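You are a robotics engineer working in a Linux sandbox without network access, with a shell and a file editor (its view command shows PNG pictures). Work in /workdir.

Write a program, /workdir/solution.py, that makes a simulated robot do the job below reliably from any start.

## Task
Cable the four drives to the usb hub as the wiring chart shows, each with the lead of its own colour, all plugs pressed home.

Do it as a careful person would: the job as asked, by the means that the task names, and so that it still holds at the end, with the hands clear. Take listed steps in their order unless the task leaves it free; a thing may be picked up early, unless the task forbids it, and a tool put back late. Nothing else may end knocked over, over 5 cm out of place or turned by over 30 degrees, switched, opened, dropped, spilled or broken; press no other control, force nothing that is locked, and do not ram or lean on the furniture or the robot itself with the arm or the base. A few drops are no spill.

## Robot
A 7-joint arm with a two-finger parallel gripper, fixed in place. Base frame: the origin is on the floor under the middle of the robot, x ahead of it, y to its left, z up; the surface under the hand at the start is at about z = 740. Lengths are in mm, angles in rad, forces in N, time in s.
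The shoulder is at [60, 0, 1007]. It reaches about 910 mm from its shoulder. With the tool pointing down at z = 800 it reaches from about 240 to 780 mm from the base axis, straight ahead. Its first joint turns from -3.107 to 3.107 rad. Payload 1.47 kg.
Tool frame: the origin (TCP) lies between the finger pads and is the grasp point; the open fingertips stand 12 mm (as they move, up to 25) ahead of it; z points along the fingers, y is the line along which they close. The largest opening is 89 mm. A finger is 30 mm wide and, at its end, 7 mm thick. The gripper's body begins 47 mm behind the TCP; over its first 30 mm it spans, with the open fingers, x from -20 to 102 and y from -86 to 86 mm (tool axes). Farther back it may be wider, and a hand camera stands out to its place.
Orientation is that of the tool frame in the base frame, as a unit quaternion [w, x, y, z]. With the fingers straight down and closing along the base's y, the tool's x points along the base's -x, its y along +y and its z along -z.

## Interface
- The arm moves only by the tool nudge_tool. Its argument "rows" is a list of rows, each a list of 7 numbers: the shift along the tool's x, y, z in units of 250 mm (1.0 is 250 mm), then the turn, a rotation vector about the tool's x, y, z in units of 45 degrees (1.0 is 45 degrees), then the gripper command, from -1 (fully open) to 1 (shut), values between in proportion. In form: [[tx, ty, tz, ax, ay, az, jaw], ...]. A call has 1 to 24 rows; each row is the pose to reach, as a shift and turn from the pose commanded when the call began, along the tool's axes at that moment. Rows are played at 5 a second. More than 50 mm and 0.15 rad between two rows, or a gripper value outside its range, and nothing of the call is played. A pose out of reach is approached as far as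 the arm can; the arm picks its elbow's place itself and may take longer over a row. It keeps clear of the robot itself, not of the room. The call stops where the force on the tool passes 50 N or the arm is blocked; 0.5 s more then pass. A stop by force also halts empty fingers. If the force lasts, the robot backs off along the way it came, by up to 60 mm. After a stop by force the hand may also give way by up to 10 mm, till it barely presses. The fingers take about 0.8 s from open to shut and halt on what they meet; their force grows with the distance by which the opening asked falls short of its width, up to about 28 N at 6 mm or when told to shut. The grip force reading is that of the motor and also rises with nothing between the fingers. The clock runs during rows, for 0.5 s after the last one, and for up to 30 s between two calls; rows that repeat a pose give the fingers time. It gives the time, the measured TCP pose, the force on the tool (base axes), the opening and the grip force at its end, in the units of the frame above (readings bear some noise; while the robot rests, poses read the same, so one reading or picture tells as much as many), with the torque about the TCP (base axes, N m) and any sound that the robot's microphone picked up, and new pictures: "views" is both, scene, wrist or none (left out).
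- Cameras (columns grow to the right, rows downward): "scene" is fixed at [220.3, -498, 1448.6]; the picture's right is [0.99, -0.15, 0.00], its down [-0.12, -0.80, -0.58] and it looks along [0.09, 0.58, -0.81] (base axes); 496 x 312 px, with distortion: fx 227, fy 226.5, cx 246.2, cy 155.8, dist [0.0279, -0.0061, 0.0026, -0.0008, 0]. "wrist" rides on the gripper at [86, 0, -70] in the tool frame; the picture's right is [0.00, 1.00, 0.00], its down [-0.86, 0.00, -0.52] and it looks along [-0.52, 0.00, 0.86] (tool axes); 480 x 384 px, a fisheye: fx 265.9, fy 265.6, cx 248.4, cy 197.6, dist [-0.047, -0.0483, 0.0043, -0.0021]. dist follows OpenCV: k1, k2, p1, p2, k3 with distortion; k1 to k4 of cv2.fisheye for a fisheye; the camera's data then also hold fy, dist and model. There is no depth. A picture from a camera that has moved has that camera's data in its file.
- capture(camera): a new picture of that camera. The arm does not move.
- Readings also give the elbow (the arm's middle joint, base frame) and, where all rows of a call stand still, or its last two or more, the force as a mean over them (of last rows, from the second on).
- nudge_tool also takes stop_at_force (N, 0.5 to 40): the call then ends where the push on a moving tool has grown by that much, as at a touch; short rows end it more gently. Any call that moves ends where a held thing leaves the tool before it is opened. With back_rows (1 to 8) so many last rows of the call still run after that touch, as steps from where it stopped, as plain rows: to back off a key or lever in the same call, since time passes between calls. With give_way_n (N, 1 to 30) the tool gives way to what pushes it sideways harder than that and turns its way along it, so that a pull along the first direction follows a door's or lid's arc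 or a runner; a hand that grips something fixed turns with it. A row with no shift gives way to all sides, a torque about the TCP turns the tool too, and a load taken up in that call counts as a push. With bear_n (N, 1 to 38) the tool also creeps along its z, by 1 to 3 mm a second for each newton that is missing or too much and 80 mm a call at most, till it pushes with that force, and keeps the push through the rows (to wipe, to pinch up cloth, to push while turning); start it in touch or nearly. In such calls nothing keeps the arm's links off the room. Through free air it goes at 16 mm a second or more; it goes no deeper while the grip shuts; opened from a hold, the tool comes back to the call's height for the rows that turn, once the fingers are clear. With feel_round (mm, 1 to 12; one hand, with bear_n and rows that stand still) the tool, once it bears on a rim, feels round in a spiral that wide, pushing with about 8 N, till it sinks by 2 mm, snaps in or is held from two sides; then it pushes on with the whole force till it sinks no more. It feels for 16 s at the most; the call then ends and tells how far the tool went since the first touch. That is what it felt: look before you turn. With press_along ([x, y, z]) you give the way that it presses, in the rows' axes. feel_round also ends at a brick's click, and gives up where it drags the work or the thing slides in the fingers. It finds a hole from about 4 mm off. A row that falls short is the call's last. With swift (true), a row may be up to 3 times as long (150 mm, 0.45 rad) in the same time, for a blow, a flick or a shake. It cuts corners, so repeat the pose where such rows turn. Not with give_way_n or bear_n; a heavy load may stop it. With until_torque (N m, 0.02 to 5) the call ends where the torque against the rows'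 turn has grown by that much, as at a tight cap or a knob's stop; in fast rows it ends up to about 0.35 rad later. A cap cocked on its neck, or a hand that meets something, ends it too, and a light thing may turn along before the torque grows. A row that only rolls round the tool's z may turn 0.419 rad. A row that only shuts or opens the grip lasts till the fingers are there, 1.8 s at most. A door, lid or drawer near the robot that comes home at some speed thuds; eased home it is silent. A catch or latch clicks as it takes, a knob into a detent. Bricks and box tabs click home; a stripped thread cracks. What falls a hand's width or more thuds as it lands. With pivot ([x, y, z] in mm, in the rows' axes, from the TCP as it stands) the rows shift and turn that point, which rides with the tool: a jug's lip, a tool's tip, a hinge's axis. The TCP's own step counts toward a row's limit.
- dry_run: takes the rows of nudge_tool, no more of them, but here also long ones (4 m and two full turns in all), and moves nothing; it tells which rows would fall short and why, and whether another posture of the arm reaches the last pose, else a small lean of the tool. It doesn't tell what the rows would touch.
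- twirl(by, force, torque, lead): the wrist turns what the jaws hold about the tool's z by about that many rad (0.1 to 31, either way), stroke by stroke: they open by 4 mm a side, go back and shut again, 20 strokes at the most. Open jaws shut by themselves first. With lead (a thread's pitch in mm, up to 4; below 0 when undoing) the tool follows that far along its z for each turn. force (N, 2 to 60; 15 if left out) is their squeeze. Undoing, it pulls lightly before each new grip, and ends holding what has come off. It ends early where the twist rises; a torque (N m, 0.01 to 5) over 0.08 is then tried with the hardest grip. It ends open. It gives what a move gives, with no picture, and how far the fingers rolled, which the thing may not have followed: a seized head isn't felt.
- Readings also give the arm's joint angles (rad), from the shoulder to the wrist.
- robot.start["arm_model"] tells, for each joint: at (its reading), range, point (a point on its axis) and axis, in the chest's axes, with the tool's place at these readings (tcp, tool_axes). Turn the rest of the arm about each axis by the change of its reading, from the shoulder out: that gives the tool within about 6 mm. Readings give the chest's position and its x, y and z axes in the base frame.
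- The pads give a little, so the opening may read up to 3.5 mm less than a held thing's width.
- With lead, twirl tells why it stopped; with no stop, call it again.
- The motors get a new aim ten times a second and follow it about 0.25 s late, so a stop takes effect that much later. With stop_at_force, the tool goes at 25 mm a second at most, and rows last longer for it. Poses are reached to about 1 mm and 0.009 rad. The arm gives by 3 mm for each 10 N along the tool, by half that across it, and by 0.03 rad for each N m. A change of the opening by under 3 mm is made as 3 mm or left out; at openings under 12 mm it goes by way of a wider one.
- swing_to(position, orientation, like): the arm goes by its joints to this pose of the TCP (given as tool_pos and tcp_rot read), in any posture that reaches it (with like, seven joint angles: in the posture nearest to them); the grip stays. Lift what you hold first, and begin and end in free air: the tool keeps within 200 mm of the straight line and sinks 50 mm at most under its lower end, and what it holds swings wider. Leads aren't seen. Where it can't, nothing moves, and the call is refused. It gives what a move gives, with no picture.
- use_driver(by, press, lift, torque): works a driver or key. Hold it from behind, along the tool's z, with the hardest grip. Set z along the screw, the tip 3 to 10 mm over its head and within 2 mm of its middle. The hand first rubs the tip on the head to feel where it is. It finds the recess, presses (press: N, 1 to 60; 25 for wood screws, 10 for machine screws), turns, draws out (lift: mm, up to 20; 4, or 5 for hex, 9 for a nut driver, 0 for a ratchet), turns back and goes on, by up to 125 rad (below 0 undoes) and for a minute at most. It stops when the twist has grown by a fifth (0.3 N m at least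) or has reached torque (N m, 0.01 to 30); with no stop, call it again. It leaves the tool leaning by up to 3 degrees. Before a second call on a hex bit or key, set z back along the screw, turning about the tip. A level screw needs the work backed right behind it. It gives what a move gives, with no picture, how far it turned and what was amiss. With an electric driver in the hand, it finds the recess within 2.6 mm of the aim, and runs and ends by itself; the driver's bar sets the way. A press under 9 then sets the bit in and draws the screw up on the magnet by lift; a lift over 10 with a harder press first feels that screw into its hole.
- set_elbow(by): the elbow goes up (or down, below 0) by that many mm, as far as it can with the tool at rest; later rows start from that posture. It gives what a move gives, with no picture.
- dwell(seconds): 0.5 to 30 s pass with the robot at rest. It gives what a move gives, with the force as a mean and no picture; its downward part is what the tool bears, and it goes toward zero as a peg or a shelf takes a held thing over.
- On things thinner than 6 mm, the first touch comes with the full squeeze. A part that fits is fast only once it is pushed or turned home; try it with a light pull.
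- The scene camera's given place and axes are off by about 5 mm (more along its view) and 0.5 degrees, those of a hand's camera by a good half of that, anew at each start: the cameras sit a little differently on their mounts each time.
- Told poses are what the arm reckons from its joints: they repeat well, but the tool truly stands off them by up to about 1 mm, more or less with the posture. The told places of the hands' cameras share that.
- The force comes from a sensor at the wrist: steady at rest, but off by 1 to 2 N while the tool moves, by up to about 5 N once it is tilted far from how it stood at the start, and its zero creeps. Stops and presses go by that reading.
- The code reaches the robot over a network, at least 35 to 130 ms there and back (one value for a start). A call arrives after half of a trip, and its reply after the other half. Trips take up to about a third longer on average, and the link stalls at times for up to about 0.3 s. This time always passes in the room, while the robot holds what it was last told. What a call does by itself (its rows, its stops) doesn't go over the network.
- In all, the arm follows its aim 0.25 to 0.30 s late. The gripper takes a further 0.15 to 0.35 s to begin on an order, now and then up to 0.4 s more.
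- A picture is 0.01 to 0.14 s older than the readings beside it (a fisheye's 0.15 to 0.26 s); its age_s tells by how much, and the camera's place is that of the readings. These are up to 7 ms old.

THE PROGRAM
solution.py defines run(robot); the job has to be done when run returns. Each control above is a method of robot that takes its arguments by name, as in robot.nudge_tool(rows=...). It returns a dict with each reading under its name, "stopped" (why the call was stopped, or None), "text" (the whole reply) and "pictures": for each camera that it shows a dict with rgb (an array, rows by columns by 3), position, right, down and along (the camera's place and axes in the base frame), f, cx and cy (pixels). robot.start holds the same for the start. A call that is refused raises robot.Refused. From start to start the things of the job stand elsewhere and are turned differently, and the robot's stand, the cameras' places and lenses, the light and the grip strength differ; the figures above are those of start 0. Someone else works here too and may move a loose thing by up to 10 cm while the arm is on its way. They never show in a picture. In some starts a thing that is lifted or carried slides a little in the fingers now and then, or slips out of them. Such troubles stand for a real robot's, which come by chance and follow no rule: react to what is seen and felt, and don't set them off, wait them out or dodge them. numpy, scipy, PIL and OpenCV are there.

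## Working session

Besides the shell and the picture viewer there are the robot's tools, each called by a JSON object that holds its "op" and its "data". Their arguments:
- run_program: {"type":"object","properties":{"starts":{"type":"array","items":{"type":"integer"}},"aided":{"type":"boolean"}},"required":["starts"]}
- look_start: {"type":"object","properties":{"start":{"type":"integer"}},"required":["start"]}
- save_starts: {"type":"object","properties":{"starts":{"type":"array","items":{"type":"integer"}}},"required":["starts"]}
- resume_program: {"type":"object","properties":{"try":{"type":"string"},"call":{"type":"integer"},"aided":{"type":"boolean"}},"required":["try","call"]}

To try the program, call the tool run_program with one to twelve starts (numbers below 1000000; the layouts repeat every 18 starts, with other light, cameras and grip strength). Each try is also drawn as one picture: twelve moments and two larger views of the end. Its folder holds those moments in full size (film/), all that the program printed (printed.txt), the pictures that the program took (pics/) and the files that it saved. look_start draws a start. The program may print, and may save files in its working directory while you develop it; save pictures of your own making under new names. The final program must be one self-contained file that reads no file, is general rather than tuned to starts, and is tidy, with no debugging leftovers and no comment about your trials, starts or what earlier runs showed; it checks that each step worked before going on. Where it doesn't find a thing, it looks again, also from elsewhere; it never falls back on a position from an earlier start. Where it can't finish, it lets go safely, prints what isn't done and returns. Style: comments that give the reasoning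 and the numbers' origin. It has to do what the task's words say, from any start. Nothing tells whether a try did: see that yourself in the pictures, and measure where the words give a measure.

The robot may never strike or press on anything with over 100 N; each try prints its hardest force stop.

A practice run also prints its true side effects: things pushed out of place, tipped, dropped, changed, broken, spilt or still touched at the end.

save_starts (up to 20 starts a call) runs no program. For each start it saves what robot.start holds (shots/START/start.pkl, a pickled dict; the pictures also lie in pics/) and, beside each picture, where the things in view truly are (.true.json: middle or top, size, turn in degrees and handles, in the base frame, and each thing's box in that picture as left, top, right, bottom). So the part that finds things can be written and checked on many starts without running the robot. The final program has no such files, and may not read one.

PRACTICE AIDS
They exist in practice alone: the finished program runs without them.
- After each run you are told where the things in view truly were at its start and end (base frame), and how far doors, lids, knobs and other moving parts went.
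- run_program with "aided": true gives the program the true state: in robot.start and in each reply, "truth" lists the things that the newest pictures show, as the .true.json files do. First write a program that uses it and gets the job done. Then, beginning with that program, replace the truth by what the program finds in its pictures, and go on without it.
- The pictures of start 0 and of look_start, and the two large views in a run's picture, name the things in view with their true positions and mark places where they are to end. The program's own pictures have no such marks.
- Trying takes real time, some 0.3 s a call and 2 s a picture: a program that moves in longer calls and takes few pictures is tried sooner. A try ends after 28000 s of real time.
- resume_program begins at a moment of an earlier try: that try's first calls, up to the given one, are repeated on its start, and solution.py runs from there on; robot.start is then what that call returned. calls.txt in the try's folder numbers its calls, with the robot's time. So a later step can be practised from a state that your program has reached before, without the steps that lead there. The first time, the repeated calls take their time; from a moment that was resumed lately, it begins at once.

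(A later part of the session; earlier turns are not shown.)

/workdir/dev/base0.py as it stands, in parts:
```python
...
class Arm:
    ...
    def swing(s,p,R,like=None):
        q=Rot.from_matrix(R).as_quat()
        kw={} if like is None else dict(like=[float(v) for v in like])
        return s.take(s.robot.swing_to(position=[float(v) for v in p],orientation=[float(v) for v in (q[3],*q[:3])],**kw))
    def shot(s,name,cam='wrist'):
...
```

```bash
cd /workdir
mkdir -p src && cat > src/a_head.py <<'E'
"""Cable four drives to a USB hub as the wiring chart shows."""
import itertools

import cv2
import numpy as np
from scipy.optimize import least_squares
from scipy.spatial import cKDTree
from scipy.spatial.transform import Rotation
from scipy.special import erf

UP = np.array([0.0, 0.0, 1.0])
COLOURS = ("red", "yellow", "green", "blue")

# Sizes of the things (mm), measured in close pictures and by touch.
TABLE_Z = 740.0                             # as told; refined from the ports' height
HUB_SIZE = (176.0, 90.0, 48.0)
HUB_MIDDLE = 4.5                            # the hub's middle lies so far behind its ports
DRIVE_SIZE = (21.0, 112.0, 90.0)            # the height is that over the table
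RACK_SIZE = (176.0, 124.0, 40.0)
BANK_MIDDLE = 32.3                          # the drives' middle lies so far behind their ports
PORT_X = np.array([-63.0, -21.0, 21.0, 63.0])   # same pitch on the hub and on the bank
DIGIT_Y, DIGIT_HEIGHT = -26.0, 14.5         # the numbers printed before the hub's ports
SHELL, BODY, RELIEF = 9.0, 25.0, 10.0       # a plug's three parts, from its tip
PLUG_LENGTH = SHELL + BODY + RELIEF
PLUG_WIDTH, PLUG_THICK = 16.0, 9.0

# The hand, in tool axes.
FINGER_TIP, FINGER_HALF = 24.8, 15.0        # fingertips at small openings; half a finger's width
FULL_GAP = 89.0
CAMERA_AT = np.array([86.0, 0.0, -70.0])
CAMERA_ALONG = np.array([-0.517, 0.0, 0.856])


class Trouble(Exception):
    """A step did not work; the text says what was seen or felt."""


# ---------------------------------------------------------------- geometry

def unit(v):
    v = np.asarray(v, float)
    return v / (np.linalg.norm(v, axis=-1, keepdims=True) + 1e-12)


def turn(rotation_vector):
    return Rotation.from_rotvec(rotation_vector).as_matrix()


def level(heading):
    return np.array([np.cos(heading), np.sin(heading), 0.0])


def heading_of(v):
    return float(np.arctan2(v[1], v[0]))


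def wrap(angle):
    return (angle + np.pi) % (2 * np.pi) - np.pi


def leaning(heading, lean):
    """Tool axes with the camera toward `heading`, the fingers `lean` degrees from down toward it."""
    ahead, a = level(heading), np.radians(lean)
    x, z = ahead * np.cos(a) + UP * np.sin(a), ahead * np.sin(a) - UP * np.cos(a)
    return np.column_stack([x, np.cross(z, x), z])


class Pose:
    """A place p and axes R (its columns x, y, z)."""

    def __init__(self, p, R):
        self.p, self.R = np.array(p, float), np.array(R, float)
        self.x, self.y, self.z = self.R.T

    @staticmethod
    def flat(p, heading):
        return Pose(p, np.column_stack([level(heading), level(heading + np.pi / 2), UP]))

    def at(self, local):
        return np.asarray(local, float) @ self.R.T + self.p

    def local(self, points):
        return (np.asarray(points, float) - self.p) @ self.R

    def shifted(self, by):
        return Pose(self.p + by, self.R)

    def inverse(self):
        return Pose(-self.R.T @ self.p, self.R.T)

    def __matmul__(self, other):
        return Pose(self.at(other.p), self.R @ other.R)


class Box:
    """The space from `low` to `high` in the axes of `pose`."""

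    def __init__(self, low, high, pose=Pose(np.zeros(3), np.eye(3))):
        self.low, self.high, self.pose = np.array(low, float), np.array(high, float), pose

    def distance(self, points):
        """Signed: below zero inside."""
        local = self.pose.local(points)
        out = np.maximum(self.low - local, local - self.high)
        most = np.maximum(np.maximum(out[..., 0], out[..., 1]), out[..., 2])
        out = np.maximum(out, 0)
        return np.sqrt(np.einsum("...i,...i", out, out)) + np.minimum(most, 0)

    def corners(self):
        return self.pose.at(list(itertools.product(*zip(self.low, self.high))))

    def skin(self, step):
        """Points on the faces, `step` apart at most."""
        ticks = [np.linspace(a, b, int(np.ceil((b - a) / step)) + 1) for a, b in zip(self.low, self.high)]
        grid = np.array(list(itertools.product(*ticks)))
        return self.pose.at(grid[((grid == self.low) | (grid == self.high)).any(axis=1)])


E
cat > src/b_view.py <<'E'
# ---------------------------------------------------------------- pictures

class View:
    """One picture with its camera. `mount` corrects the told camera: a shift (mm) and a turn
    (mrad) in its own axes, and its focal length (per mille)."""

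    def __init__(self, picture, mount=np.zeros(7)):
        self.rgb = np.asarray(picture["rgb"])
        self.told = Pose(picture["position"], np.column_stack([picture[k] for k in ("right", "down", "along")]))
        self.told_focal = np.array([picture["f"], picture.get("fy", picture["f"])])
        self.centre = np.array([picture["cx"], picture["cy"]])
        self.dist = np.array(picture.get("dist", np.zeros(5)), float)
        self.fisheye = picture.get("model") == "fisheye"
        self.grey = self.rgb.astype(np.float32) @ np.float32([0.30, 0.59, 0.11])
        self.paint = paint_maps(self.rgb)
        self.remount(mount)

    def remount(self, mount):
        self.pose = self.told @ Pose(mount[:3], turn(mount[3:6] / 1000))
        self.focal = self.told_focal * (1 + mount[6] / 1000)

    def _radius(self, angle):
        return angle * np.polyval([*self.dist[3::-1], 1.0], angle * angle)

    def project(self, points):
        """Pixels of points; those outside the lens's field land far outside the picture."""
        x, y, z = np.moveaxis(self.pose.local(points), -1, 0)
        side = np.hypot(x, y) + 1e-9
        angle = np.arctan2(side, z)
        if self.fisheye:
            gain = self._radius(angle) / side
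            u, v = x * gain, y * gain
        else:
            k1, k2, p1, p2, k3 = self.dist
            x, y = x / np.maximum(z, 1), y / np.maximum(z, 1)
            r2 = x * x + y * y
            gain = 1 + r2 * (k1 + r2 * (k2 + r2 * k3))
            u = x * gain + 2 * p1 * x * y + p2 * (r2 + 2 * x * x)
            v = y * gain + 2 * p2 * x * y + p1 * (r2 + 2 * y * y)
        pixels = np.stack([u, v], axis=-1) * self.focal + self.centre
        return np.where((angle < 1.05)[..., None], pixels, -1000.0)    # the fisheye's rim

    def rays(self, pixels):
        """Directions of the hand camera's pixels."""
        flat = (np.asarray(pixels, float) - self.centre) / self.focal
        angles = np.linspace(0, 1.25, 500)
        angle = np.interp(np.linalg.norm(flat, axis=-1), self._radius(angles), angles)[..., None]
        return np.concatenate([unit(flat) * np.sin(angle), np.cos(angle)], axis=-1) @ self.pose.R.T

    def pixel_size(self, point):
        return np.linalg.norm(point - self.pose.p) / self.focal[0]

    def flatten(self, image, plane, half_x, half_y, step):
        """`image` as it lies on the x-y plane of `plane`: columns along x, rows along y."""
        x, y = np.meshgrid(ticks(half_x, step), ticks(half_y, step))
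        pixels = self.project(plane.at(np.stack([x, y, 0 * x], axis=-1))).astype(np.float32)
        return cv2.remap(image, pixels[..., 0], pixels[..., 1], cv2.INTER_LINEAR)


def ticks(half, step):
    n = int(round(half / step))
    return np.arange(-n, n + 1) * step


def paint_maps(rgb):
    """For each of COLOURS, 0 to 1: how surely a pixel has it. Ratios of channels do not change in
    shade. Each bound lies midway between the leads and the likest other thing (mat, card, floor)."""
    image = rgb.astype(np.float32) + 4              # keeps the grain of black things colourless
    lit = image[image.min(axis=2) > 70]
    if len(lit):                                    # most of the room is grey: take out the cast
        image /= np.median(lit / lit.mean(axis=1, keepdims=True), axis=0) ** 0.7
    r, g, b = np.moveaxis(np.log(cv2.GaussianBlur(image, (0, 0), 0.5)), -1, 0)
    margins = (np.minimum(r - g - 0.55, r - b - 0.45),
               np.minimum(np.minimum(r, g) - b - 0.60, 2 * (0.45 - np.abs(r - g - 0.1))),
               np.minimum(g - r - 0.50, 2 * (g - b - 0.05)),
               np.minimum(b - r - 0.75, 2 * (b - g - 0.15)))
    return np.clip(0.5 + np.stack(margins, axis=-1) / 0.5, 0, 1).astype(np.float32)


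def peak(score, step):
    """The best value of a map and its place from the map's middle, between the samples."""
    row, column = np.unravel_index(np.argmax(score), score.shape)
    place = []
    for line, i in ((score[row], column), (score[:, column], row)):
        between = 0.0
        if 0 < i < len(line) - 1:
            between = 0.5 * (line[i - 1] - line[i + 1]) / (line[i - 1] - 2 * line[i] + line[i + 1] - 1e-9)
        place.append((i + between - (len(line) - 1) / 2) * step)
    return float(score[row, column]), np.array([*place, 0.0])


def best_turn(guess, degrees, score_map, step):
    """Search a pattern on the level plane `guess`, turned by each of `degrees`: (score, pose)."""
    found = []
    for angle in degrees:
        plane = Pose(guess.p, turn(UP * np.radians(angle)) @ guess.R)
        score, place = peak(score_map(plane), step)
        found.append((score, Pose(plane.at(place), plane.R)))
    return max(found, key=lambda f: f[0])


def find_bank(view, guess, reach, degrees):
    """Four bars side by side, one of each colour. The pose is that of their row of ports."""
    step = 3.0

    def score_map(plane):
        bars = cv2.blur(view.flatten(view.paint, plane, reach + 80, reach + 60, step),
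                        (int(DRIVE_SIZE[0] / step), int(DRIVE_SIZE[1] / step)))
        slots = np.max([np.roll(bars, -int(x / step), axis=1) for x in PORT_X], axis=0)
        return slots.prod(axis=2) ** 0.25

    score, middle = best_turn(guess.shifted(guess.y * BANK_MIDDLE), degrees, score_map, step)
    return score, middle.shifted(-middle.y * BANK_MIDDLE)


def digit_picture(digit, height, step, half_x, half_y):
    """A white digit on black, laid out as View.flatten gives it."""
    fine = 4
    size = (len(ticks(half_x, step)), len(ticks(half_y, step)))
    sheet = np.zeros((300, 300), np.uint8)
    cv2.putText(sheet, str(digit), (60, 240), cv2.FONT_HERSHEY_SIMPLEX, 8, 255, 32)
    x, y, w, h = cv2.boundingRect(sheet)
    scale = fine * height / step / h
    warp = [[scale, 0, fine * size[0] / 2 - scale * (x + w / 2)], [0, -scale, fine * size[1] / 2 + scale * (y + h / 2)]]
    large = cv2.warpAffine(sheet, np.array(warp), (fine * size[0], fine * size[1]))
    return cv2.GaussianBlur(cv2.resize(large, size, interpolation=cv2.INTER_AREA).astype(np.float32), (0, 0), 1.0)


def find_hub(view, guess, reach, degrees):
    """The numbers 1 to 4 in a row. The pose is that of the row of ports, x from 1 to 4."""
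    step = 1.0
    pattern = np.hstack([digit_picture(d, DIGIT_HEIGHT, step, 21, 12)[:, :-1] for d in (1, 2, 3, 4)])[:, 9:-8]
    plain = view.grey * (1 - 0.6 * view.paint.max(axis=2))      # bright leads are no digits

    def score_map(plane):
        flat = cv2.GaussianBlur(view.flatten(plain, plane, reach + 75, reach + 12, step), (0, 0), 0.7)
        return cv2.matchTemplate(flat, pattern, cv2.TM_CCOEFF_NORMED)

    score, digits = best_turn(guess.shifted(guess.y * DIGIT_Y), degrees, score_map, step)
    return score, digits.shifted(-digits.y * DIGIT_Y)


def port_map(view, plane, reach, step):
    """How well a port explains the picture round each place within `reach` (0 to 1). A port is a
    13 x 5.5 mm slot in a thin rim; either may glint or be dark, so both brightnesses are free."""
    half_x, half_y = 6.0, 10.0
    x, y = np.meshgrid(ticks(half_x, step), ticks(half_y, step))
    blur = 1.3 * view.pixel_size(plane.p)

    def patch(a, b):
        return (erf((a - x) / blur) + erf((a + x) / blur)) * (erf((b - y) / blur) + erf((b + y) / blur))

    shapes = np.stack([1 + 0 * x, x, y, patch(2.75, 6.5), patch(3.5, 7.25)], axis=-1)
    basis = np.linalg.qr(shapes.reshape(-1, 5))[0].T.reshape(5, *x.shape).astype(np.float32)
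    flat = view.flatten(view.grey, plane, half_x + reach, half_y + reach, step)
    flat -= flat.mean()
    parts = [cv2.matchTemplate(flat, b, cv2.TM_CCORR) ** 2 for b in basis]
    whole = cv2.matchTemplate(flat * flat, np.ones_like(basis[0]), cv2.TM_CCORR) - sum(parts[:3])
    return (parts[3] + parts[4]) / (np.maximum(whole, 0) + 2.0 * x.size)     # the sum is for the grain


def port_pose(row, index):
    return row.shifted(row.x * PORT_X[index])


def find_ports(view, guess, indices, reach, degrees):
    """The pose of a row of ports from those of them that are named."""
    step = 0.5
    return best_turn(guess, degrees, lambda plane: np.mean(
        [port_map(view, port_pose(plane, i), reach, step) for i in indices], axis=0), step)


E
cat > dev/t3.py <<'E'
exec(open('/workdir/src/a_head.py').read()+open('/workdir/src/b_view.py').read())
import pickle,json,time
np.set_printoptions(precision=1,suppress=True)
ims=[]
for s in range(18):
    d=pickle.load(open(f'/workdir/shots/{s}/start.pkl','rb'))
    T={t['name']:t for c in ['scene','wrist'] for t in json.load(open(f'/workdir/shots/{s}/pics/000_{c}.true.json'))['things']}
    b=T.get('drive bank'); h=T.get('usb hub'); print(s,b and (b['centre'][:2],b['yaw']),h and (h['centre'][:2],h['yaw']),end=' ')
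    for c in ['scene','wrist']:
        v=View(d['pictures'][c]); t=time.time()
        sc,p=find_bank(v,Pose.flat([200,0,830],0),650,range(-180,0,15))
        print('|',c,round(sc,2),p.at([0,BANK_MIDDLE,0])[:2],round(np.degrees(heading_of(p.x))),end=' ')
    sc,p=find_hub(v,Pose(p.at([0,-110,-42]),p.R),50,range(-24,25,3)); print('hub',round(sc,2),p.at([0,4.5,0])[:2],round(np.degrees(heading_of(p.x))),round(time.time()-t,1))
    m=(v.paint>.5).astype(np.float32)@np.float32([[0,0,255],[0,255,255],[0,255,0],[255,60,0]])
    ims.append(np.where(m.any(2,keepdims=True),m,v.grey[...,None]*.4).clip(0,255).astype(np.uint8))
ims=[ims[i] for i in (0,2,3,4,6,8,10,13,17)]
cv2.imwrite('/workdir/v/m.png',np.vstack([np.hstack(ims[i*3:i*3+3]) for i in range(3)]))
E
python3 dev/t3.py
```

```text
0 ([480.0, -233.0], -139.0) ([405.0, -122.0], -135.0) | scene 0.9 [ 464.  -243.9] -135 | wrist 0.77 [ 465.9 -214.2] -135 hub 0.9 [ 410.2 -124.8] -135 0.4
1 None ([268.0, 484.0], -47.0) | scene 0.56 [362.7 580.7] -45 | wrist 0.48 [316.2 546. ] -60 hub 0.75 [261.2 485. ] -45 0.4
2 ([291.0, 504.0], -45.0) ([194.0, 397.0], -43.0) | scene 0.64 [288.5 500.5] -45 | wrist 0.4 [241.1 470.2] -45 hub 0.84 [188.7 397.3] -42 0.4
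3 ([460.0, 462.0], -49.0) ([355.0, 372.0], -51.0) | scene 0.71 [455.9 466.7] -45 | wrist 0.8 [450.  455.1] -45 hub 0.86 [351.5 369.7] -51 0.4
4 ([510.0, 65.0], -88.0) ([375.0, 60.0], -94.0) | scene 0.92 [505.4  50. ] -90 | wrist 0.77 [505.2  58.3] -90 hub 0.84 [378.5  53.8] -93 0.4
5 ([369.0, 439.0], -44.0) ([265.0, 341.0], -49.0) | scene 0.74 [367.3 446.1] -45 | wrist 0.81 [358.1 434.5] -45 hub 0.82 [261.4 337.6] -48 0.4
6 None None | scene 0.66 [370.1 510.1] -45 | wrist 0.23 [412.5 408.8] -30 hub 0.23 [415.3 280.3] -54 0.4
7 None ([379.0, 48.0], -93.0) | scene 0.83 [497.7  38.5] -90 | wrist 0.92 [495.7  17.1] -90 hub 0.87 [381.4  44.7] -93 0.4
8 ([405.0, 544.0], -45.0) ([299.0, 441.0], -45.0) | scene 0.8 [407.9 549.2] -45 | wrist 0.85 [398.4 536.9] -45 hub 0.66 [325.6 411.2] -45 0.4
9 ([315.0, 467.0], -43.0) ([215.0, 372.0], -46.0) | scene 0.68 [313.4 459. ] -45 | wrist 0.8 [300.3 460.3] -45 hub 0.71 [208.2 367.6] -48 0.4
10 None ([186.0, 393.0], -55.0) | scene 0.71 [298.3 481.6] -45 | wrist 0.82 [281.5 475.2] -45 hub 0.8 [185.  392.4] -57 0.3
11 ([502.0, 141.0], -89.0) ([372.0, 159.0], -92.0) | scene 0.76 [497.9 141.8] -90 | wrist 0.75 [494.5 138. ] -90 hub 0.8 [372.5 154.9] -93 0.3
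12 None None | scene 0.83 [387.9 470.7] -45 | wrist 0.3 [430.4 378.4] -45 hub 0.37 [320.8 337.2] -42 0.3
13 ([515.0, 41.0], -99.0) ([376.0, 55.0], -93.0) | scene 0.94 [501.7  18.3] -105 | wrist 0.7 [498.8  49.6] -90 hub 0.81 [378.  51.] -93 0.3
14 ([505.0, -1.0], -85.0) ([358.0, -5.0], -91.0) | scene 0.93 [491.1  -8.2] -90 | wrist 0.77 [493.2  -4.6] -90 hub 0.72 [358.8 -10.2] -90 0.4
15 ([292.0, 490.0], -47.0) ([197.0, 396.0], -41.0) | scene 0.77 [294.1 487.8] -45 | wrist 0.77 [273.9 479. ] -45 hub 0.85 [193.7 396.8] -42 0.4
16 ([509.0, 152.0], -97.0) ([374.0, 157.0], -92.0) | scene 0.8 [507. 169.] -90 | wrist 0.7 [495.2 152.8] -90 hub 0.79 [368.5 155.5] -93 0.4
17 None None | scene 0.5 [429.  502.5] -45 | wrist 0.81 [411.7 472.3] -45 hub 0.81 [324.1 405.3] -45 0.3
```

View /workdir/v/m.png

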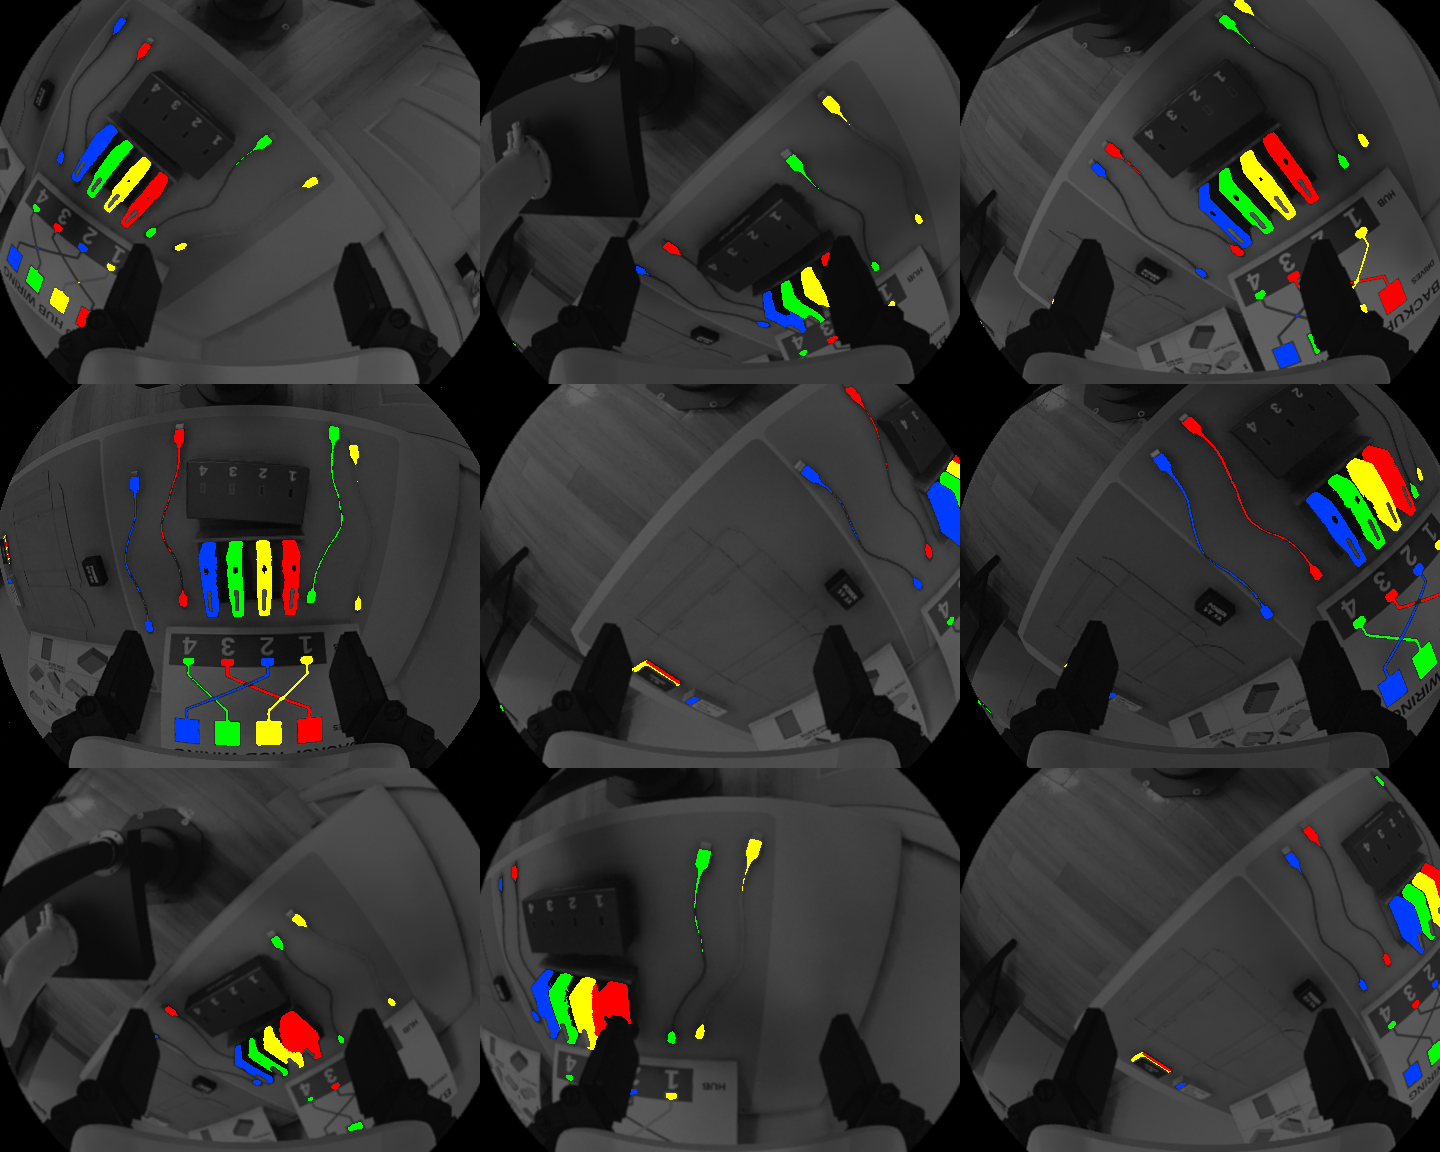

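```bash
cd /workdir && cat > src/d_arm.py <<'E'
# ---------------------------------------------------------------- the arm

class Kinematics:
    """The told arm model, for many postures at once. It chooses postures and foresees the way
    between them; the robot's own, finer model then meets the poses."""

    def __init__(self, start):
        model = start["arm_model"]
        chest = Pose(start["chest position"], np.transpose(start["chest axes"]))
        self.rest, self.range = np.array(model["at"]), np.array(model["range"])
        self.points, self.axes = chest.at(model["point"]), unit(model["axis"]) @ chest.R.T
        self.tool = chest @ Pose(model["tcp"], np.transpose(model["tool_axes"]))
        self.shoulder = self.points[0]
        self.crosses = [np.cross(np.eye(3), axis) for axis in self.axes]

    def forward(self, q):
        """TCP, tool axes, joint points and joint axes for each row of joint angles."""
        R, shift = np.tile(np.eye(3), (len(q), 1, 1)), np.zeros((len(q), 3))
        points, axes = [], []
        for point, axis, cross, angle in zip(self.points, self.axes, self.crosses, (q - self.rest).T):
            points.append(R @ point + shift)
            axes.append(R @ axis)
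            angle = angle[:, None, None]
            R = R @ (np.eye(3) + np.sin(angle) * cross + (1 - np.cos(angle)) * (cross @ cross))
            shift = points[-1] - R @ point
        return R @ self.tool.p + shift, R @ self.tool.R, np.stack(points, 1), np.stack(axes, 1)

    def solve(self, p, R, q, rounds=45):
        """Damped least squares from q. The spare joint keeps the elbow up, the wrist unflipped
        and all joints off their ends. Gives the postures and whether each is good."""
        q = np.array(q, float)
        for i in range(rounds):
            now_p, now_R, points, axes = self.forward(q)
            error = np.hstack([(p - now_p) / 300, Rotation.from_matrix(R @ now_R.transpose(0, 2, 1)).as_rotvec()])
            Jt = np.concatenate([np.cross(axes, now_p[:, None] - points) / 300, axes], axis=2)
            J = Jt.transpose(0, 2, 1)
            wish = 0.8 * (np.clip(q, self.range[:, 0] + 0.45, self.range[:, 1] - 0.45) - q)
            wish = (wish - q * [0, 0, 0.12, 0, 0.08, 0, 0]) * (i < rounds - 8)
            rest = error[..., None] - J @ wish[..., None]
            step = wish + (Jt @ np.linalg.solve(J @ Jt + 2e-3 * np.eye(6), rest))[..., 0]
            q += step * np.minimum(1, 0.35 / (np.abs(step).max(axis=1, keepdims=True) + 1e-9))
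        inside = ((q > self.range[:, 0] + 0.15) & (q < self.range[:, 1] - 0.15)).all(axis=1)
        return q, inside & (np.linalg.norm(error, axis=1) < 0.005) & (q[:, 3] > 0.75)   # not stretched

    def postures(self, poses):
        """The best posture for each pose and how awkward it is (inf where there is none)."""
        p, R = np.array([pose.p for pose in poses]), np.array([pose.R for pose in poses])
        bearing = np.arctan2(*(p - self.shoulder).T[1::-1])
        roll = wrap(bearing - np.arctan2(R[:, 0, 1], -R[:, 1, 1]))
        seeds = np.tile([0, 0.1, 0, 2.0, 0, 0.9, 0], (len(p), 1))
        seeds[:, 0], seeds[:, 6] = bearing, roll
        # With the camera toward the robot the last joint is near one end or the other: try both.
        twice = np.flatnonzero(np.abs(roll) > 2.4)
        other = seeds[twice]
        other[:, 6] -= 2 * np.pi * np.sign(other[:, 6])
        which = np.r_[np.arange(len(p)), twice]
        q, good = self.solve(p[which], R[which], np.vstack([seeds, other]))
        tight = np.abs(np.clip(q, self.range[:, 0] + 0.45, self.range[:, 1] - 0.45) - q).sum(axis=1)
        cost = np.where(good, 0.5 * q[:, 2] ** 2 + 0.3 * q[:, 4] ** 2 + 4 * tight, np.inf)
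        for k, i in enumerate(twice, len(p)):
            if cost[k] < cost[i]:
                q[i], cost[i] = q[k], cost[k]
        return q[:len(p)], cost[:len(p)]

    def stations(self, start, end, slack, depth=3):
        """(pose, posture) pairs after `start` up to `end`, so close together that going by the
        joints keeps the TCP within `slack` of the straight line."""
        between, middle = (start[1] + end[1])[None] / 2, (start[0].p + end[0].p) / 2
        p, R, _, _ = self.forward(between)
        if depth == 0 or np.linalg.norm((p[0] - middle) * [1, 1, 1.5]) < slack:
            return [end]
        q, good = self.solve(middle[None], R, between, rounds=8)
        if not good[0]:
            return [end]
        halt = (Pose(middle, R[0]), q[0])
        return self.stations(start, halt, slack, depth - 1) + self.stations(halt, end, slack, depth - 1)


class Arm:
    """The robot's controls in base-frame terms, with its newest readings."""

    def __init__(self, robot):
        self.robot = robot
        self.jaw = -1.0
        self.snapped = False
        self._read(robot.start)

    def _read(self, reply):
        w, *xyz = reply["tcp_rot"]
        self.pose = Pose(reply["tool_pos"], Rotation.from_quat([*xyz, w]).as_matrix())
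        self.joints = np.array(reply["joint angles"])
        self.force = np.array(reply["force"])
        self.gap = reply["finger_gap"]
        self.snapped |= any(word in str(reply.get("heard")) for word in ("snap", "click"))
        return reply["stopped"]

    def move(self, goal, step=20.0, **options):
        """A straight move in rows of `step` mm; gives why it was stopped, or None."""
        shift = self.pose.local(goal.p)
        twist = Rotation.from_matrix(self.pose.R.T @ goal.R).as_rotvec()
        count = int(np.clip(np.ceil(max(np.linalg.norm(shift) / step, np.linalg.norm(twist) / 0.11)), 1, 24))
        whole = np.r_[shift / 250, twist / (np.pi / 4)]
        rows = [[*(whole * k / count).tolist(), self.jaw] for k in range(1, count + 1)]
        return self._read(self.robot.nudge_tool(rows=rows, **options))

    def shift(self, by, step=20.0, **options):
        return self.move(self.pose.shifted(by), step, **options)

    def swing(self, goal, posture):
        x, y, z, w = Rotation.from_matrix(goal.R).as_quat().tolist()
        return self._read(self.robot.swing_to(position=goal.p.tolist(), orientation=[w, x, y, z],
                                              like=posture.tolist()))

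    def grip(self, gap):
        self.jaw = float(np.clip(1 - 2 * gap / FULL_GAP, -1, 1))
        return self._read(self.robot.nudge_tool(rows=[[0, 0, 0, 0, 0, 0, self.jaw]] * 2))


E
cat > dev/devtail.py <<'E'


# ---- dev only
import pickle, time
np.set_printoptions(precision=1, suppress=True, linewidth=200)
LOG = []
class Spy:
    def __init__(s, robot): s.r = robot; s.start = robot.start; s.Refused = robot.Refused; s.truth = robot.start.get('truth'); s.last = robot.start; s.n = 0
    def __getattr__(s, name):
        def call(**kw):
            r = getattr(s.r, name)(**kw); s.n += 1
            if r.get('truth'): s.truth = r['truth']
            if 'tool_pos' in r: s.last = r
            if name == 'capture':
                LOG.append((str(s.n), dict(r, **{k: s.last[k] for k in ('tool_pos', 'tcp_rot', 'finger_gap')})))
            else:
                TRACE.write(f"{s.n} {name} t={r.get('clock')} p={r.get('tool_pos')} F={r.get('force')} gap={r.get('finger_gap')} q={np.round(r.get('joint angles',0),2).tolist()} {r.get('heard') or ''} {(r['stopped'] or '')[:70]}\n"); TRACE.flush()
            return r
        return call
_run = run
def run(robot):
    global SPY, TRACE
    TRACE = open('trace.txt', 'w'); SPY = Spy(robot); t = time.time()
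    try: _run(SPY)
    finally:
        pickle.dump(LOG, open('log.pkl', 'wb')); TRACE.close(); print('real', round(time.time() - t), 'cpu', round(time.process_time()))
E
cat > dev/e9.py <<'E'
def run(robot):
    arm=Arm(robot); K=Kinematics(robot.start)
    v=View(robot.start['pictures']['scene'])
    sc,bank=find_bank(v,Pose.flat([200,0,830],0),650,range(-180,0,15))
    site=Pose(bank.at([0,-110,-90]),bank.R)
    def look(cam,head,lean):
        R=leaning(heading_of(site.x)+np.radians(head),lean); pose=Pose(site.at(cam)-R@CAMERA_AT,R)
        q,c=K.postures([pose]); 
        if not np.isfinite(c[0]): print('no',cam,q); return
        for s in K.stations((arm.pose,arm.joints),(pose,q[0]),50): arm.swing(*s)
        return View(robot.capture(camera='wrist')['pictures']['wrist'])
    v=look((0,70,340),90,20)
    s1,bank=find_bank(v,bank,60,range(-20,21,4)); s2,hub=find_hub(v,site.shifted(UP*48),60,range(-24,25,3))
    s3,bank=find_ports(v,bank,range(4),20,range(-12,13,1)); s4,hub=find_ports(v,hub,range(4),5,range(-3,4,1))
    print(s1,s2,s3,s4,bank.at([0,32.3,0]),np.degrees(heading_of(bank.x)),hub.at([0,4.5,0]),np.degrees(heading_of(hub.x)))
    site=hub.shifted(-48*UP)
    look((70,130,400),90,55); look((-70,130,400),90,55)
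    for s in (-1,1):
        h=90-90*s
        L=[((s*170,190,270),h,25),((s*310,90,240),h,-12),((s*170,0,270),h,25),((s*150,50,210),h,-20),((0,50,270),h,25)]
        for l in L[::-s]: look(*l)
E
cat src/a_head.py src/b_view.py src/d_arm.py dev/e9.py dev/devtail.py > solution.py
```

```text
(no output)
```

{"op": "run_program", "data": {"starts": [1,11,17], "aided": true}}

```text
start 1: the program ran to its end; ended at 30 s after 23 calls; force stops 0; side effects: none; picture: runs/011_start1/film.png
truly, at the start (base frame, mm): red usb lead middle [414.0, 427.0, 743.0]; red usb plug middle [297.0, 325.0, 744.0], turned -44.0 degrees; red usb plug middle [513.0, 546.0, 744.0], turned -44.0 degrees; yellow usb lead middle [169.0, 659.0, 743.0]; yellow usb plug middle [62.0, 546.0, 744.0], turned -48.0 degrees; yellow usb plug middle [293.0, 752.0, 744.0], turned -48.0 degrees; green usb lead middle [234.0, 591.0, 743.0]; green usb plug middle [162.0, 458.0, 744.0], turned -33.0 degrees; green usb plug middle [331.0, 717.0, 744.0], turned -33.0 degrees; blue usb lead middle [487.0, 380.0, 743.0]; blue usb plug middle [362.0, 288.0, 744.0], turned -49.0 degrees; blue usb plug middle [596.0, 491.0, 744.0], turned -49.0 degrees; door lever middle [-307.0, 644.0, 1021.0], turned to -0.0 degrees (shut 0.0, open 40.0); usb hub middle [268.0, 484.0, 764.0], turned -47.0 degrees
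truly, at the end (base frame, mm): red usb lead middle [414.0, 427.0, 743.0]; red usb plug middle [297.0, 325.0, 744.0], turned -44.0 degrees; red usb plug middle [513.0, 546.0, 744.0], turned -44.0 degrees; yellow usb lead middle [169.0, 659.0, 743.0]; yellow usb plug middle [62.0, 546.0, 744.0], turned -48.0 degrees; yellow usb plug middle [293.0, 752.0, 744.0], turned -48.0 degrees; green usb lead middle [234.0, 591.0, 743.0]; green usb plug middle [162.0, 458.0, 744.0], turned -33.0 degrees; green usb plug middle [331.0, 717.0, 744.0], turned -33.0 degrees; blue usb lead middle [487.0, 380.0, 743.0]; blue usb plug middle [362.0, 288.0, 744.0], turned -49.0 degrees; blue usb plug middle [596.0, 491.0, 744.0], turned -49.0 degrees; drive bank middle [370.0, 575.0, 785.0], turned -45.0 degrees; power pack middle [580.0, 368.0, 753.0], turned 49.0 degrees; usb hub middle [268.0, 484.0, 764.0], turned -47.0 degrees; wiring chart middle [475.0, 806.0, 873.0], turned -47.0 degrees
truly, parts that move: door lever turns from 0 (shut) to 40 (open) degrees: -0 at the start, -0 to -0 on the way, -0 at the end; brown card box left front ear turns from 90 (shut) to 0 (open) degrees: -0 at the start, -0 to -0 on the way, -0 at the end; brown card box left side turns from 90 (shut) to 0 (open) degrees: 0 at the start, 0 to 0 on the way, 0 at the end; brown card box left back ear turns from 90 (shut) to 0 (open) degrees: 0 at the start, 0 to 0 on the way, 0 at the end
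0.7110015153884888 0.8231891393661499 0.884228527545929 0.9166765213012695 [372.3 574.2 830. ] -45.00000000000001 [270.9 484.7 788. ] -47.00000000000001
no (-170, 190, 270) [[ 1.   1.1  0.2  0.7  0.3  1.3 -1.3]]
no (-310, 90, 240) [[ 1.5  1.2 -0.1  0.3 -0.   1.8 -0.9]]
real 22 cpu 2

start 11: the program ran to its end; ended at 34 s after 26 calls; force stops 0; side effects: none; picture: runs/011_start11/film.png
truly, at the start (base frame, mm): red usb lead middle [497.0, 43.0, 743.0]; red usb plug middle [341.0, 25.0, 744.0], turned -78.0 degrees; red usb plug middle [644.0, 89.0, 744.0], turned -78.0 degrees; yellow usb lead middle [484.0, 291.0, 744.0]; yellow usb plug middle [339.0, 348.0, 744.0], turned -115.0 degrees; yellow usb plug middle [619.0, 215.0, 744.0], turned -110.0 degrees; green usb lead middle [480.0, 302.0, 743.0]; green usb plug middle [327.0, 286.0, 744.0], turned -97.0 degrees; green usb plug middle [634.0, 295.0, 744.0], turned -91.0 degrees; blue usb lead middle [483.0, -43.0, 743.0]; blue usb plug middle [330.0, -22.0, 744.0], turned -93.0 degrees; blue usb plug middle [639.0, -39.0, 744.0], turned -93.0 degrees; drive bank middle [502.0, 141.0, 785.0], turned -89.0 degrees; usb hub middle [372.0, 159.0, 764.0], turned -92.0 degrees; wiring chart middle [792.0, 196.0, 873.0], turned -89.0 degrees; power pack middle [520.0, -150.0, 753.0], turned 4.0 degrees
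truly, at the end (base frame, mm): red usb lead middle [497.0, 43.0, 743.0]; red usb plug middle [341.0, 25.0, 744.0], turned -78.0 degrees; red usb plug middle [644.0, 89.0, 744.0], turned -78.0 degrees; yellow usb lead middle [484.0, 291.0, 744.0]; yellow usb plug middle [339.0, 348.0, 744.0], turned -115.0 degrees; yellow usb plug middle [619.0, 215.0, 744.0], turned -110.0 degrees; green usb lead middle [480.0, 302.0, 743.0]; green usb plug middle [327.0, 286.0, 744.0], turned -97.0 degrees; green usb plug middle [634.0, 295.0, 744.0], turned -91.0 degrees; blue usb lead middle [483.0, -43.0, 743.0]; blue usb plug middle [330.0, -22.0, 744.0], turned -93.0 degrees; blue usb plug middle [639.0, -39.0, 744.0], turned -93.0 degrees; drive bank middle [502.0, 141.0, 785.0], turned -89.0 degrees; power pack middle [520.0, -150.0, 753.0], turned 4.0 degrees; usb hub middle [372.0, 159.0, 764.0], turned -92.0 degrees; wiring chart middle [792.0, 196.0, 873.0], turned -89.0 degrees
truly, parts that move: brown card box left front ear turns from 90 (shut) to 0 (open) degrees: -0 at the start, -0 to -0 on the way, -0 at the end; brown card box left side turns from 90 (shut) to 0 (open) degrees: 0 at the start, 0 to 0 on the way, 0 at the end; brown card box left back ear turns from 90 (shut) to 0 (open) degrees: 0 at the start, 0 to 0 on the way, 0 at the end
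0.6554579138755798 0.7921853065490723 0.8954795598983765 0.9239050149917603 [502.3 144.4 830. ] -88.99999999999999 [373.5 162.2 788. ] -90.99999999999999
real 25 cpu 2

start 17: the program ran to its end; ended at 36 s after 28 calls; force stops 0; side effects: none; picture: runs/011_start17/film.png
truly, at the start (base frame, mm): red usb lead middle [472.0, 355.0, 743.0]; red usb plug middle [353.0, 253.0, 744.0], turned -45.0 degrees; red usb plug middle [572.0, 473.0, 744.0], turned -45.0 degrees; yellow usb lead middle [268.0, 621.0, 743.0]; yellow usb plug middle [159.0, 509.0, 744.0], turned -49.0 degrees; yellow usb plug middle [393.0, 713.0, 744.0], turned -49.0 degrees; green usb lead middle [278.0, 538.0, 743.0]; green usb plug middle [190.0, 410.0, 744.0], turned -39.0 degrees; green usb plug middle [386.0, 650.0, 744.0], turned -39.0 degrees; blue usb lead middle [525.0, 316.0, 743.0]; blue usb plug middle [399.0, 225.0, 744.0], turned -50.0 degrees; blue usb plug middle [635.0, 426.0, 744.0], turned -50.0 degrees; brown card box left front ear middle [584.0, 122.0, 741.0], turned to -0.0 degrees (shut 90.0, open 0.0); brown card box inner wall middle [634.0, 5.0, 741.0], turned to 0.0 degrees (shut 90.0, open 0.0); brown card box wall top middle [652.0, 22.0, 741.0], turned to -0.0 degrees (shut 90.0, open 0.0); brown card box left side middle [653.0, 191.0, 741.0], turned to 0.0 degrees (shut 90.0, open 0.0)
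truly, at the end (base frame, mm): red usb lead middle [472.0, 355.0, 743.0]; red usb plug middle [353.0, 253.0, 744.0], turned -45.0 degrees; red usb plug middle [572.0, 473.0, 744.0], turned -45.0 degrees; yellow usb lead middle [268.0, 621.0, 743.0]; yellow usb plug middle [159.0, 509.0, 744.0], turned -49.0 degrees; yellow usb plug middle [393.0, 713.0, 744.0], turned -49.0 degrees; green usb lead middle [278.0, 538.0, 743.0]; green usb plug middle [190.0, 410.0, 744.0], turned -39.0 degrees; green usb plug middle [386.0, 650.0, 744.0], turned -39.0 degrees; blue usb lead middle [525.0, 316.0, 743.0]; blue usb plug middle [399.0, 225.0, 744.0], turned -50.0 degrees; blue usb plug middle [635.0, 426.0, 744.0], turned -50.0 degrees; drive bank middle [423.0, 501.0, 785.0], turned -45.0 degrees; power pack middle [650.0, 297.0, 753.0], turned 49.0 degrees; wiring chart middle [642.0, 670.0, 873.0], turned -48.0 degrees; usb hub middle [328.0, 400.0, 764.0], turned -44.0 degrees
truly, parts that move: brown card box left front ear turns from 90 (shut) to 0 (open) degrees: -0 at the start, -0 to -0 on the way, -0 at the end; brown card box inner wall turns from 90 (shut) to 0 (open) degrees: 0 at the start, 0 to 0 on the way, 0 at the end; brown card box wall top turns from 90 (shut) to 0 (open) degrees: -0 at the start, -0 to -0 on the way, -0 at the end; brown card box left side turns from 90 (shut) to 0 (open) degrees: 0 at the start, 0 to 0 on the way, 0 at the end; brown card box left back ear turns from 90 (shut) to 0 (open) degrees: 0 at the start, 0 to 0 on the way, 0 at the end
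0.7507196068763733 0.5920679569244385 0.6786271333694458 0.8103975057601929 [424.7 505.2 830. ] -45.00000000000001 [328.6 402.6 788. ] -44.00000000000001
real 25 cpu 2
```

```bash
ls /workdir/runs
```

```text
002_start4
003_start4
004_start4
005_start4
006_start4
007_start4
008_start4
009_start4
010_start4
011_start1
011_start11
011_start17
```

```bash
cd /workdir && cat > dev/lib.py <<'E'
import glob,pickle,time,sys
for f in sorted(glob.glob('/workdir/src/*.py')): exec(compile(open(f).read(),f,'exec'))
np.set_printoptions(precision=1,suppress=True,linewidth=200)
def load(run): return pickle.load(open(glob.glob(f'/workdir/runs/{run}/log.pkl')[0],'rb'))
def draw_box(im,v,b,col,sc=1):
    c=b.corners()
    for i in range(8):
        for k in (1,2,4):
            if not i&k:
                p=v.project(np.linspace(c[i],c[i|k],12)); p=p[p[:,0]>-500]
                if len(p)>1: cv2.polylines(im,[(((p+.5)*sc-.5)*16).astype(np.int32)],False,col,1,cv2.LINE_AA,4)
def big(v,sc): return cv2.resize(np.ascontiguousarray(v.rgb[:,:,::-1]),None,fx=sc,fy=sc,interpolation=cv2.INTER_CUBIC)
def mosaic(ims,cols):
    h=max(i.shape[0] for i in ims); w=max(i.shape[1] for i in ims)
    out=np.zeros((h*((len(ims)+cols-1)//cols),w*cols,3),np.uint8)
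    for k,i in enumerate(ims): out[k//cols*h:k//cols*h+i.shape[0],k%cols*w:k%cols*w+i.shape[1]]=i
    cv2.imwrite('/workdir/v/m.png',out)
def things(L):
    T={}
    for n,r in L:
        for t in r.get('truth',[]): T[t['name']]=t
    return T
def tpose(t): return Pose.flat([*t['centre'][:2],740],np.radians(t['yaw']))
E
cat > dev/t4.py <<'E'
exec(open('/workdir/dev/lib.py').read())
L=load('011_start17'); T=things(L); ims=[]
for i in (1,3,4,6,9,11):
    v=View(L[i][1]['pictures']['wrist']); im=big(v,1.3); B=tpose(T['drive bank'])
    draw_box(im,v,Box([-88,-62,0],[88,62,40],B),(255,0,255),1.3)
    draw_box(im,v,Box([-210,-96,0],[210,96,265],tpose(T['wiring chart'])),(0,255,0),1.3)
    ims.append(im)
mosaic(ims,3)
E
python3 dev/t4.py
```

```text
(no output)
```

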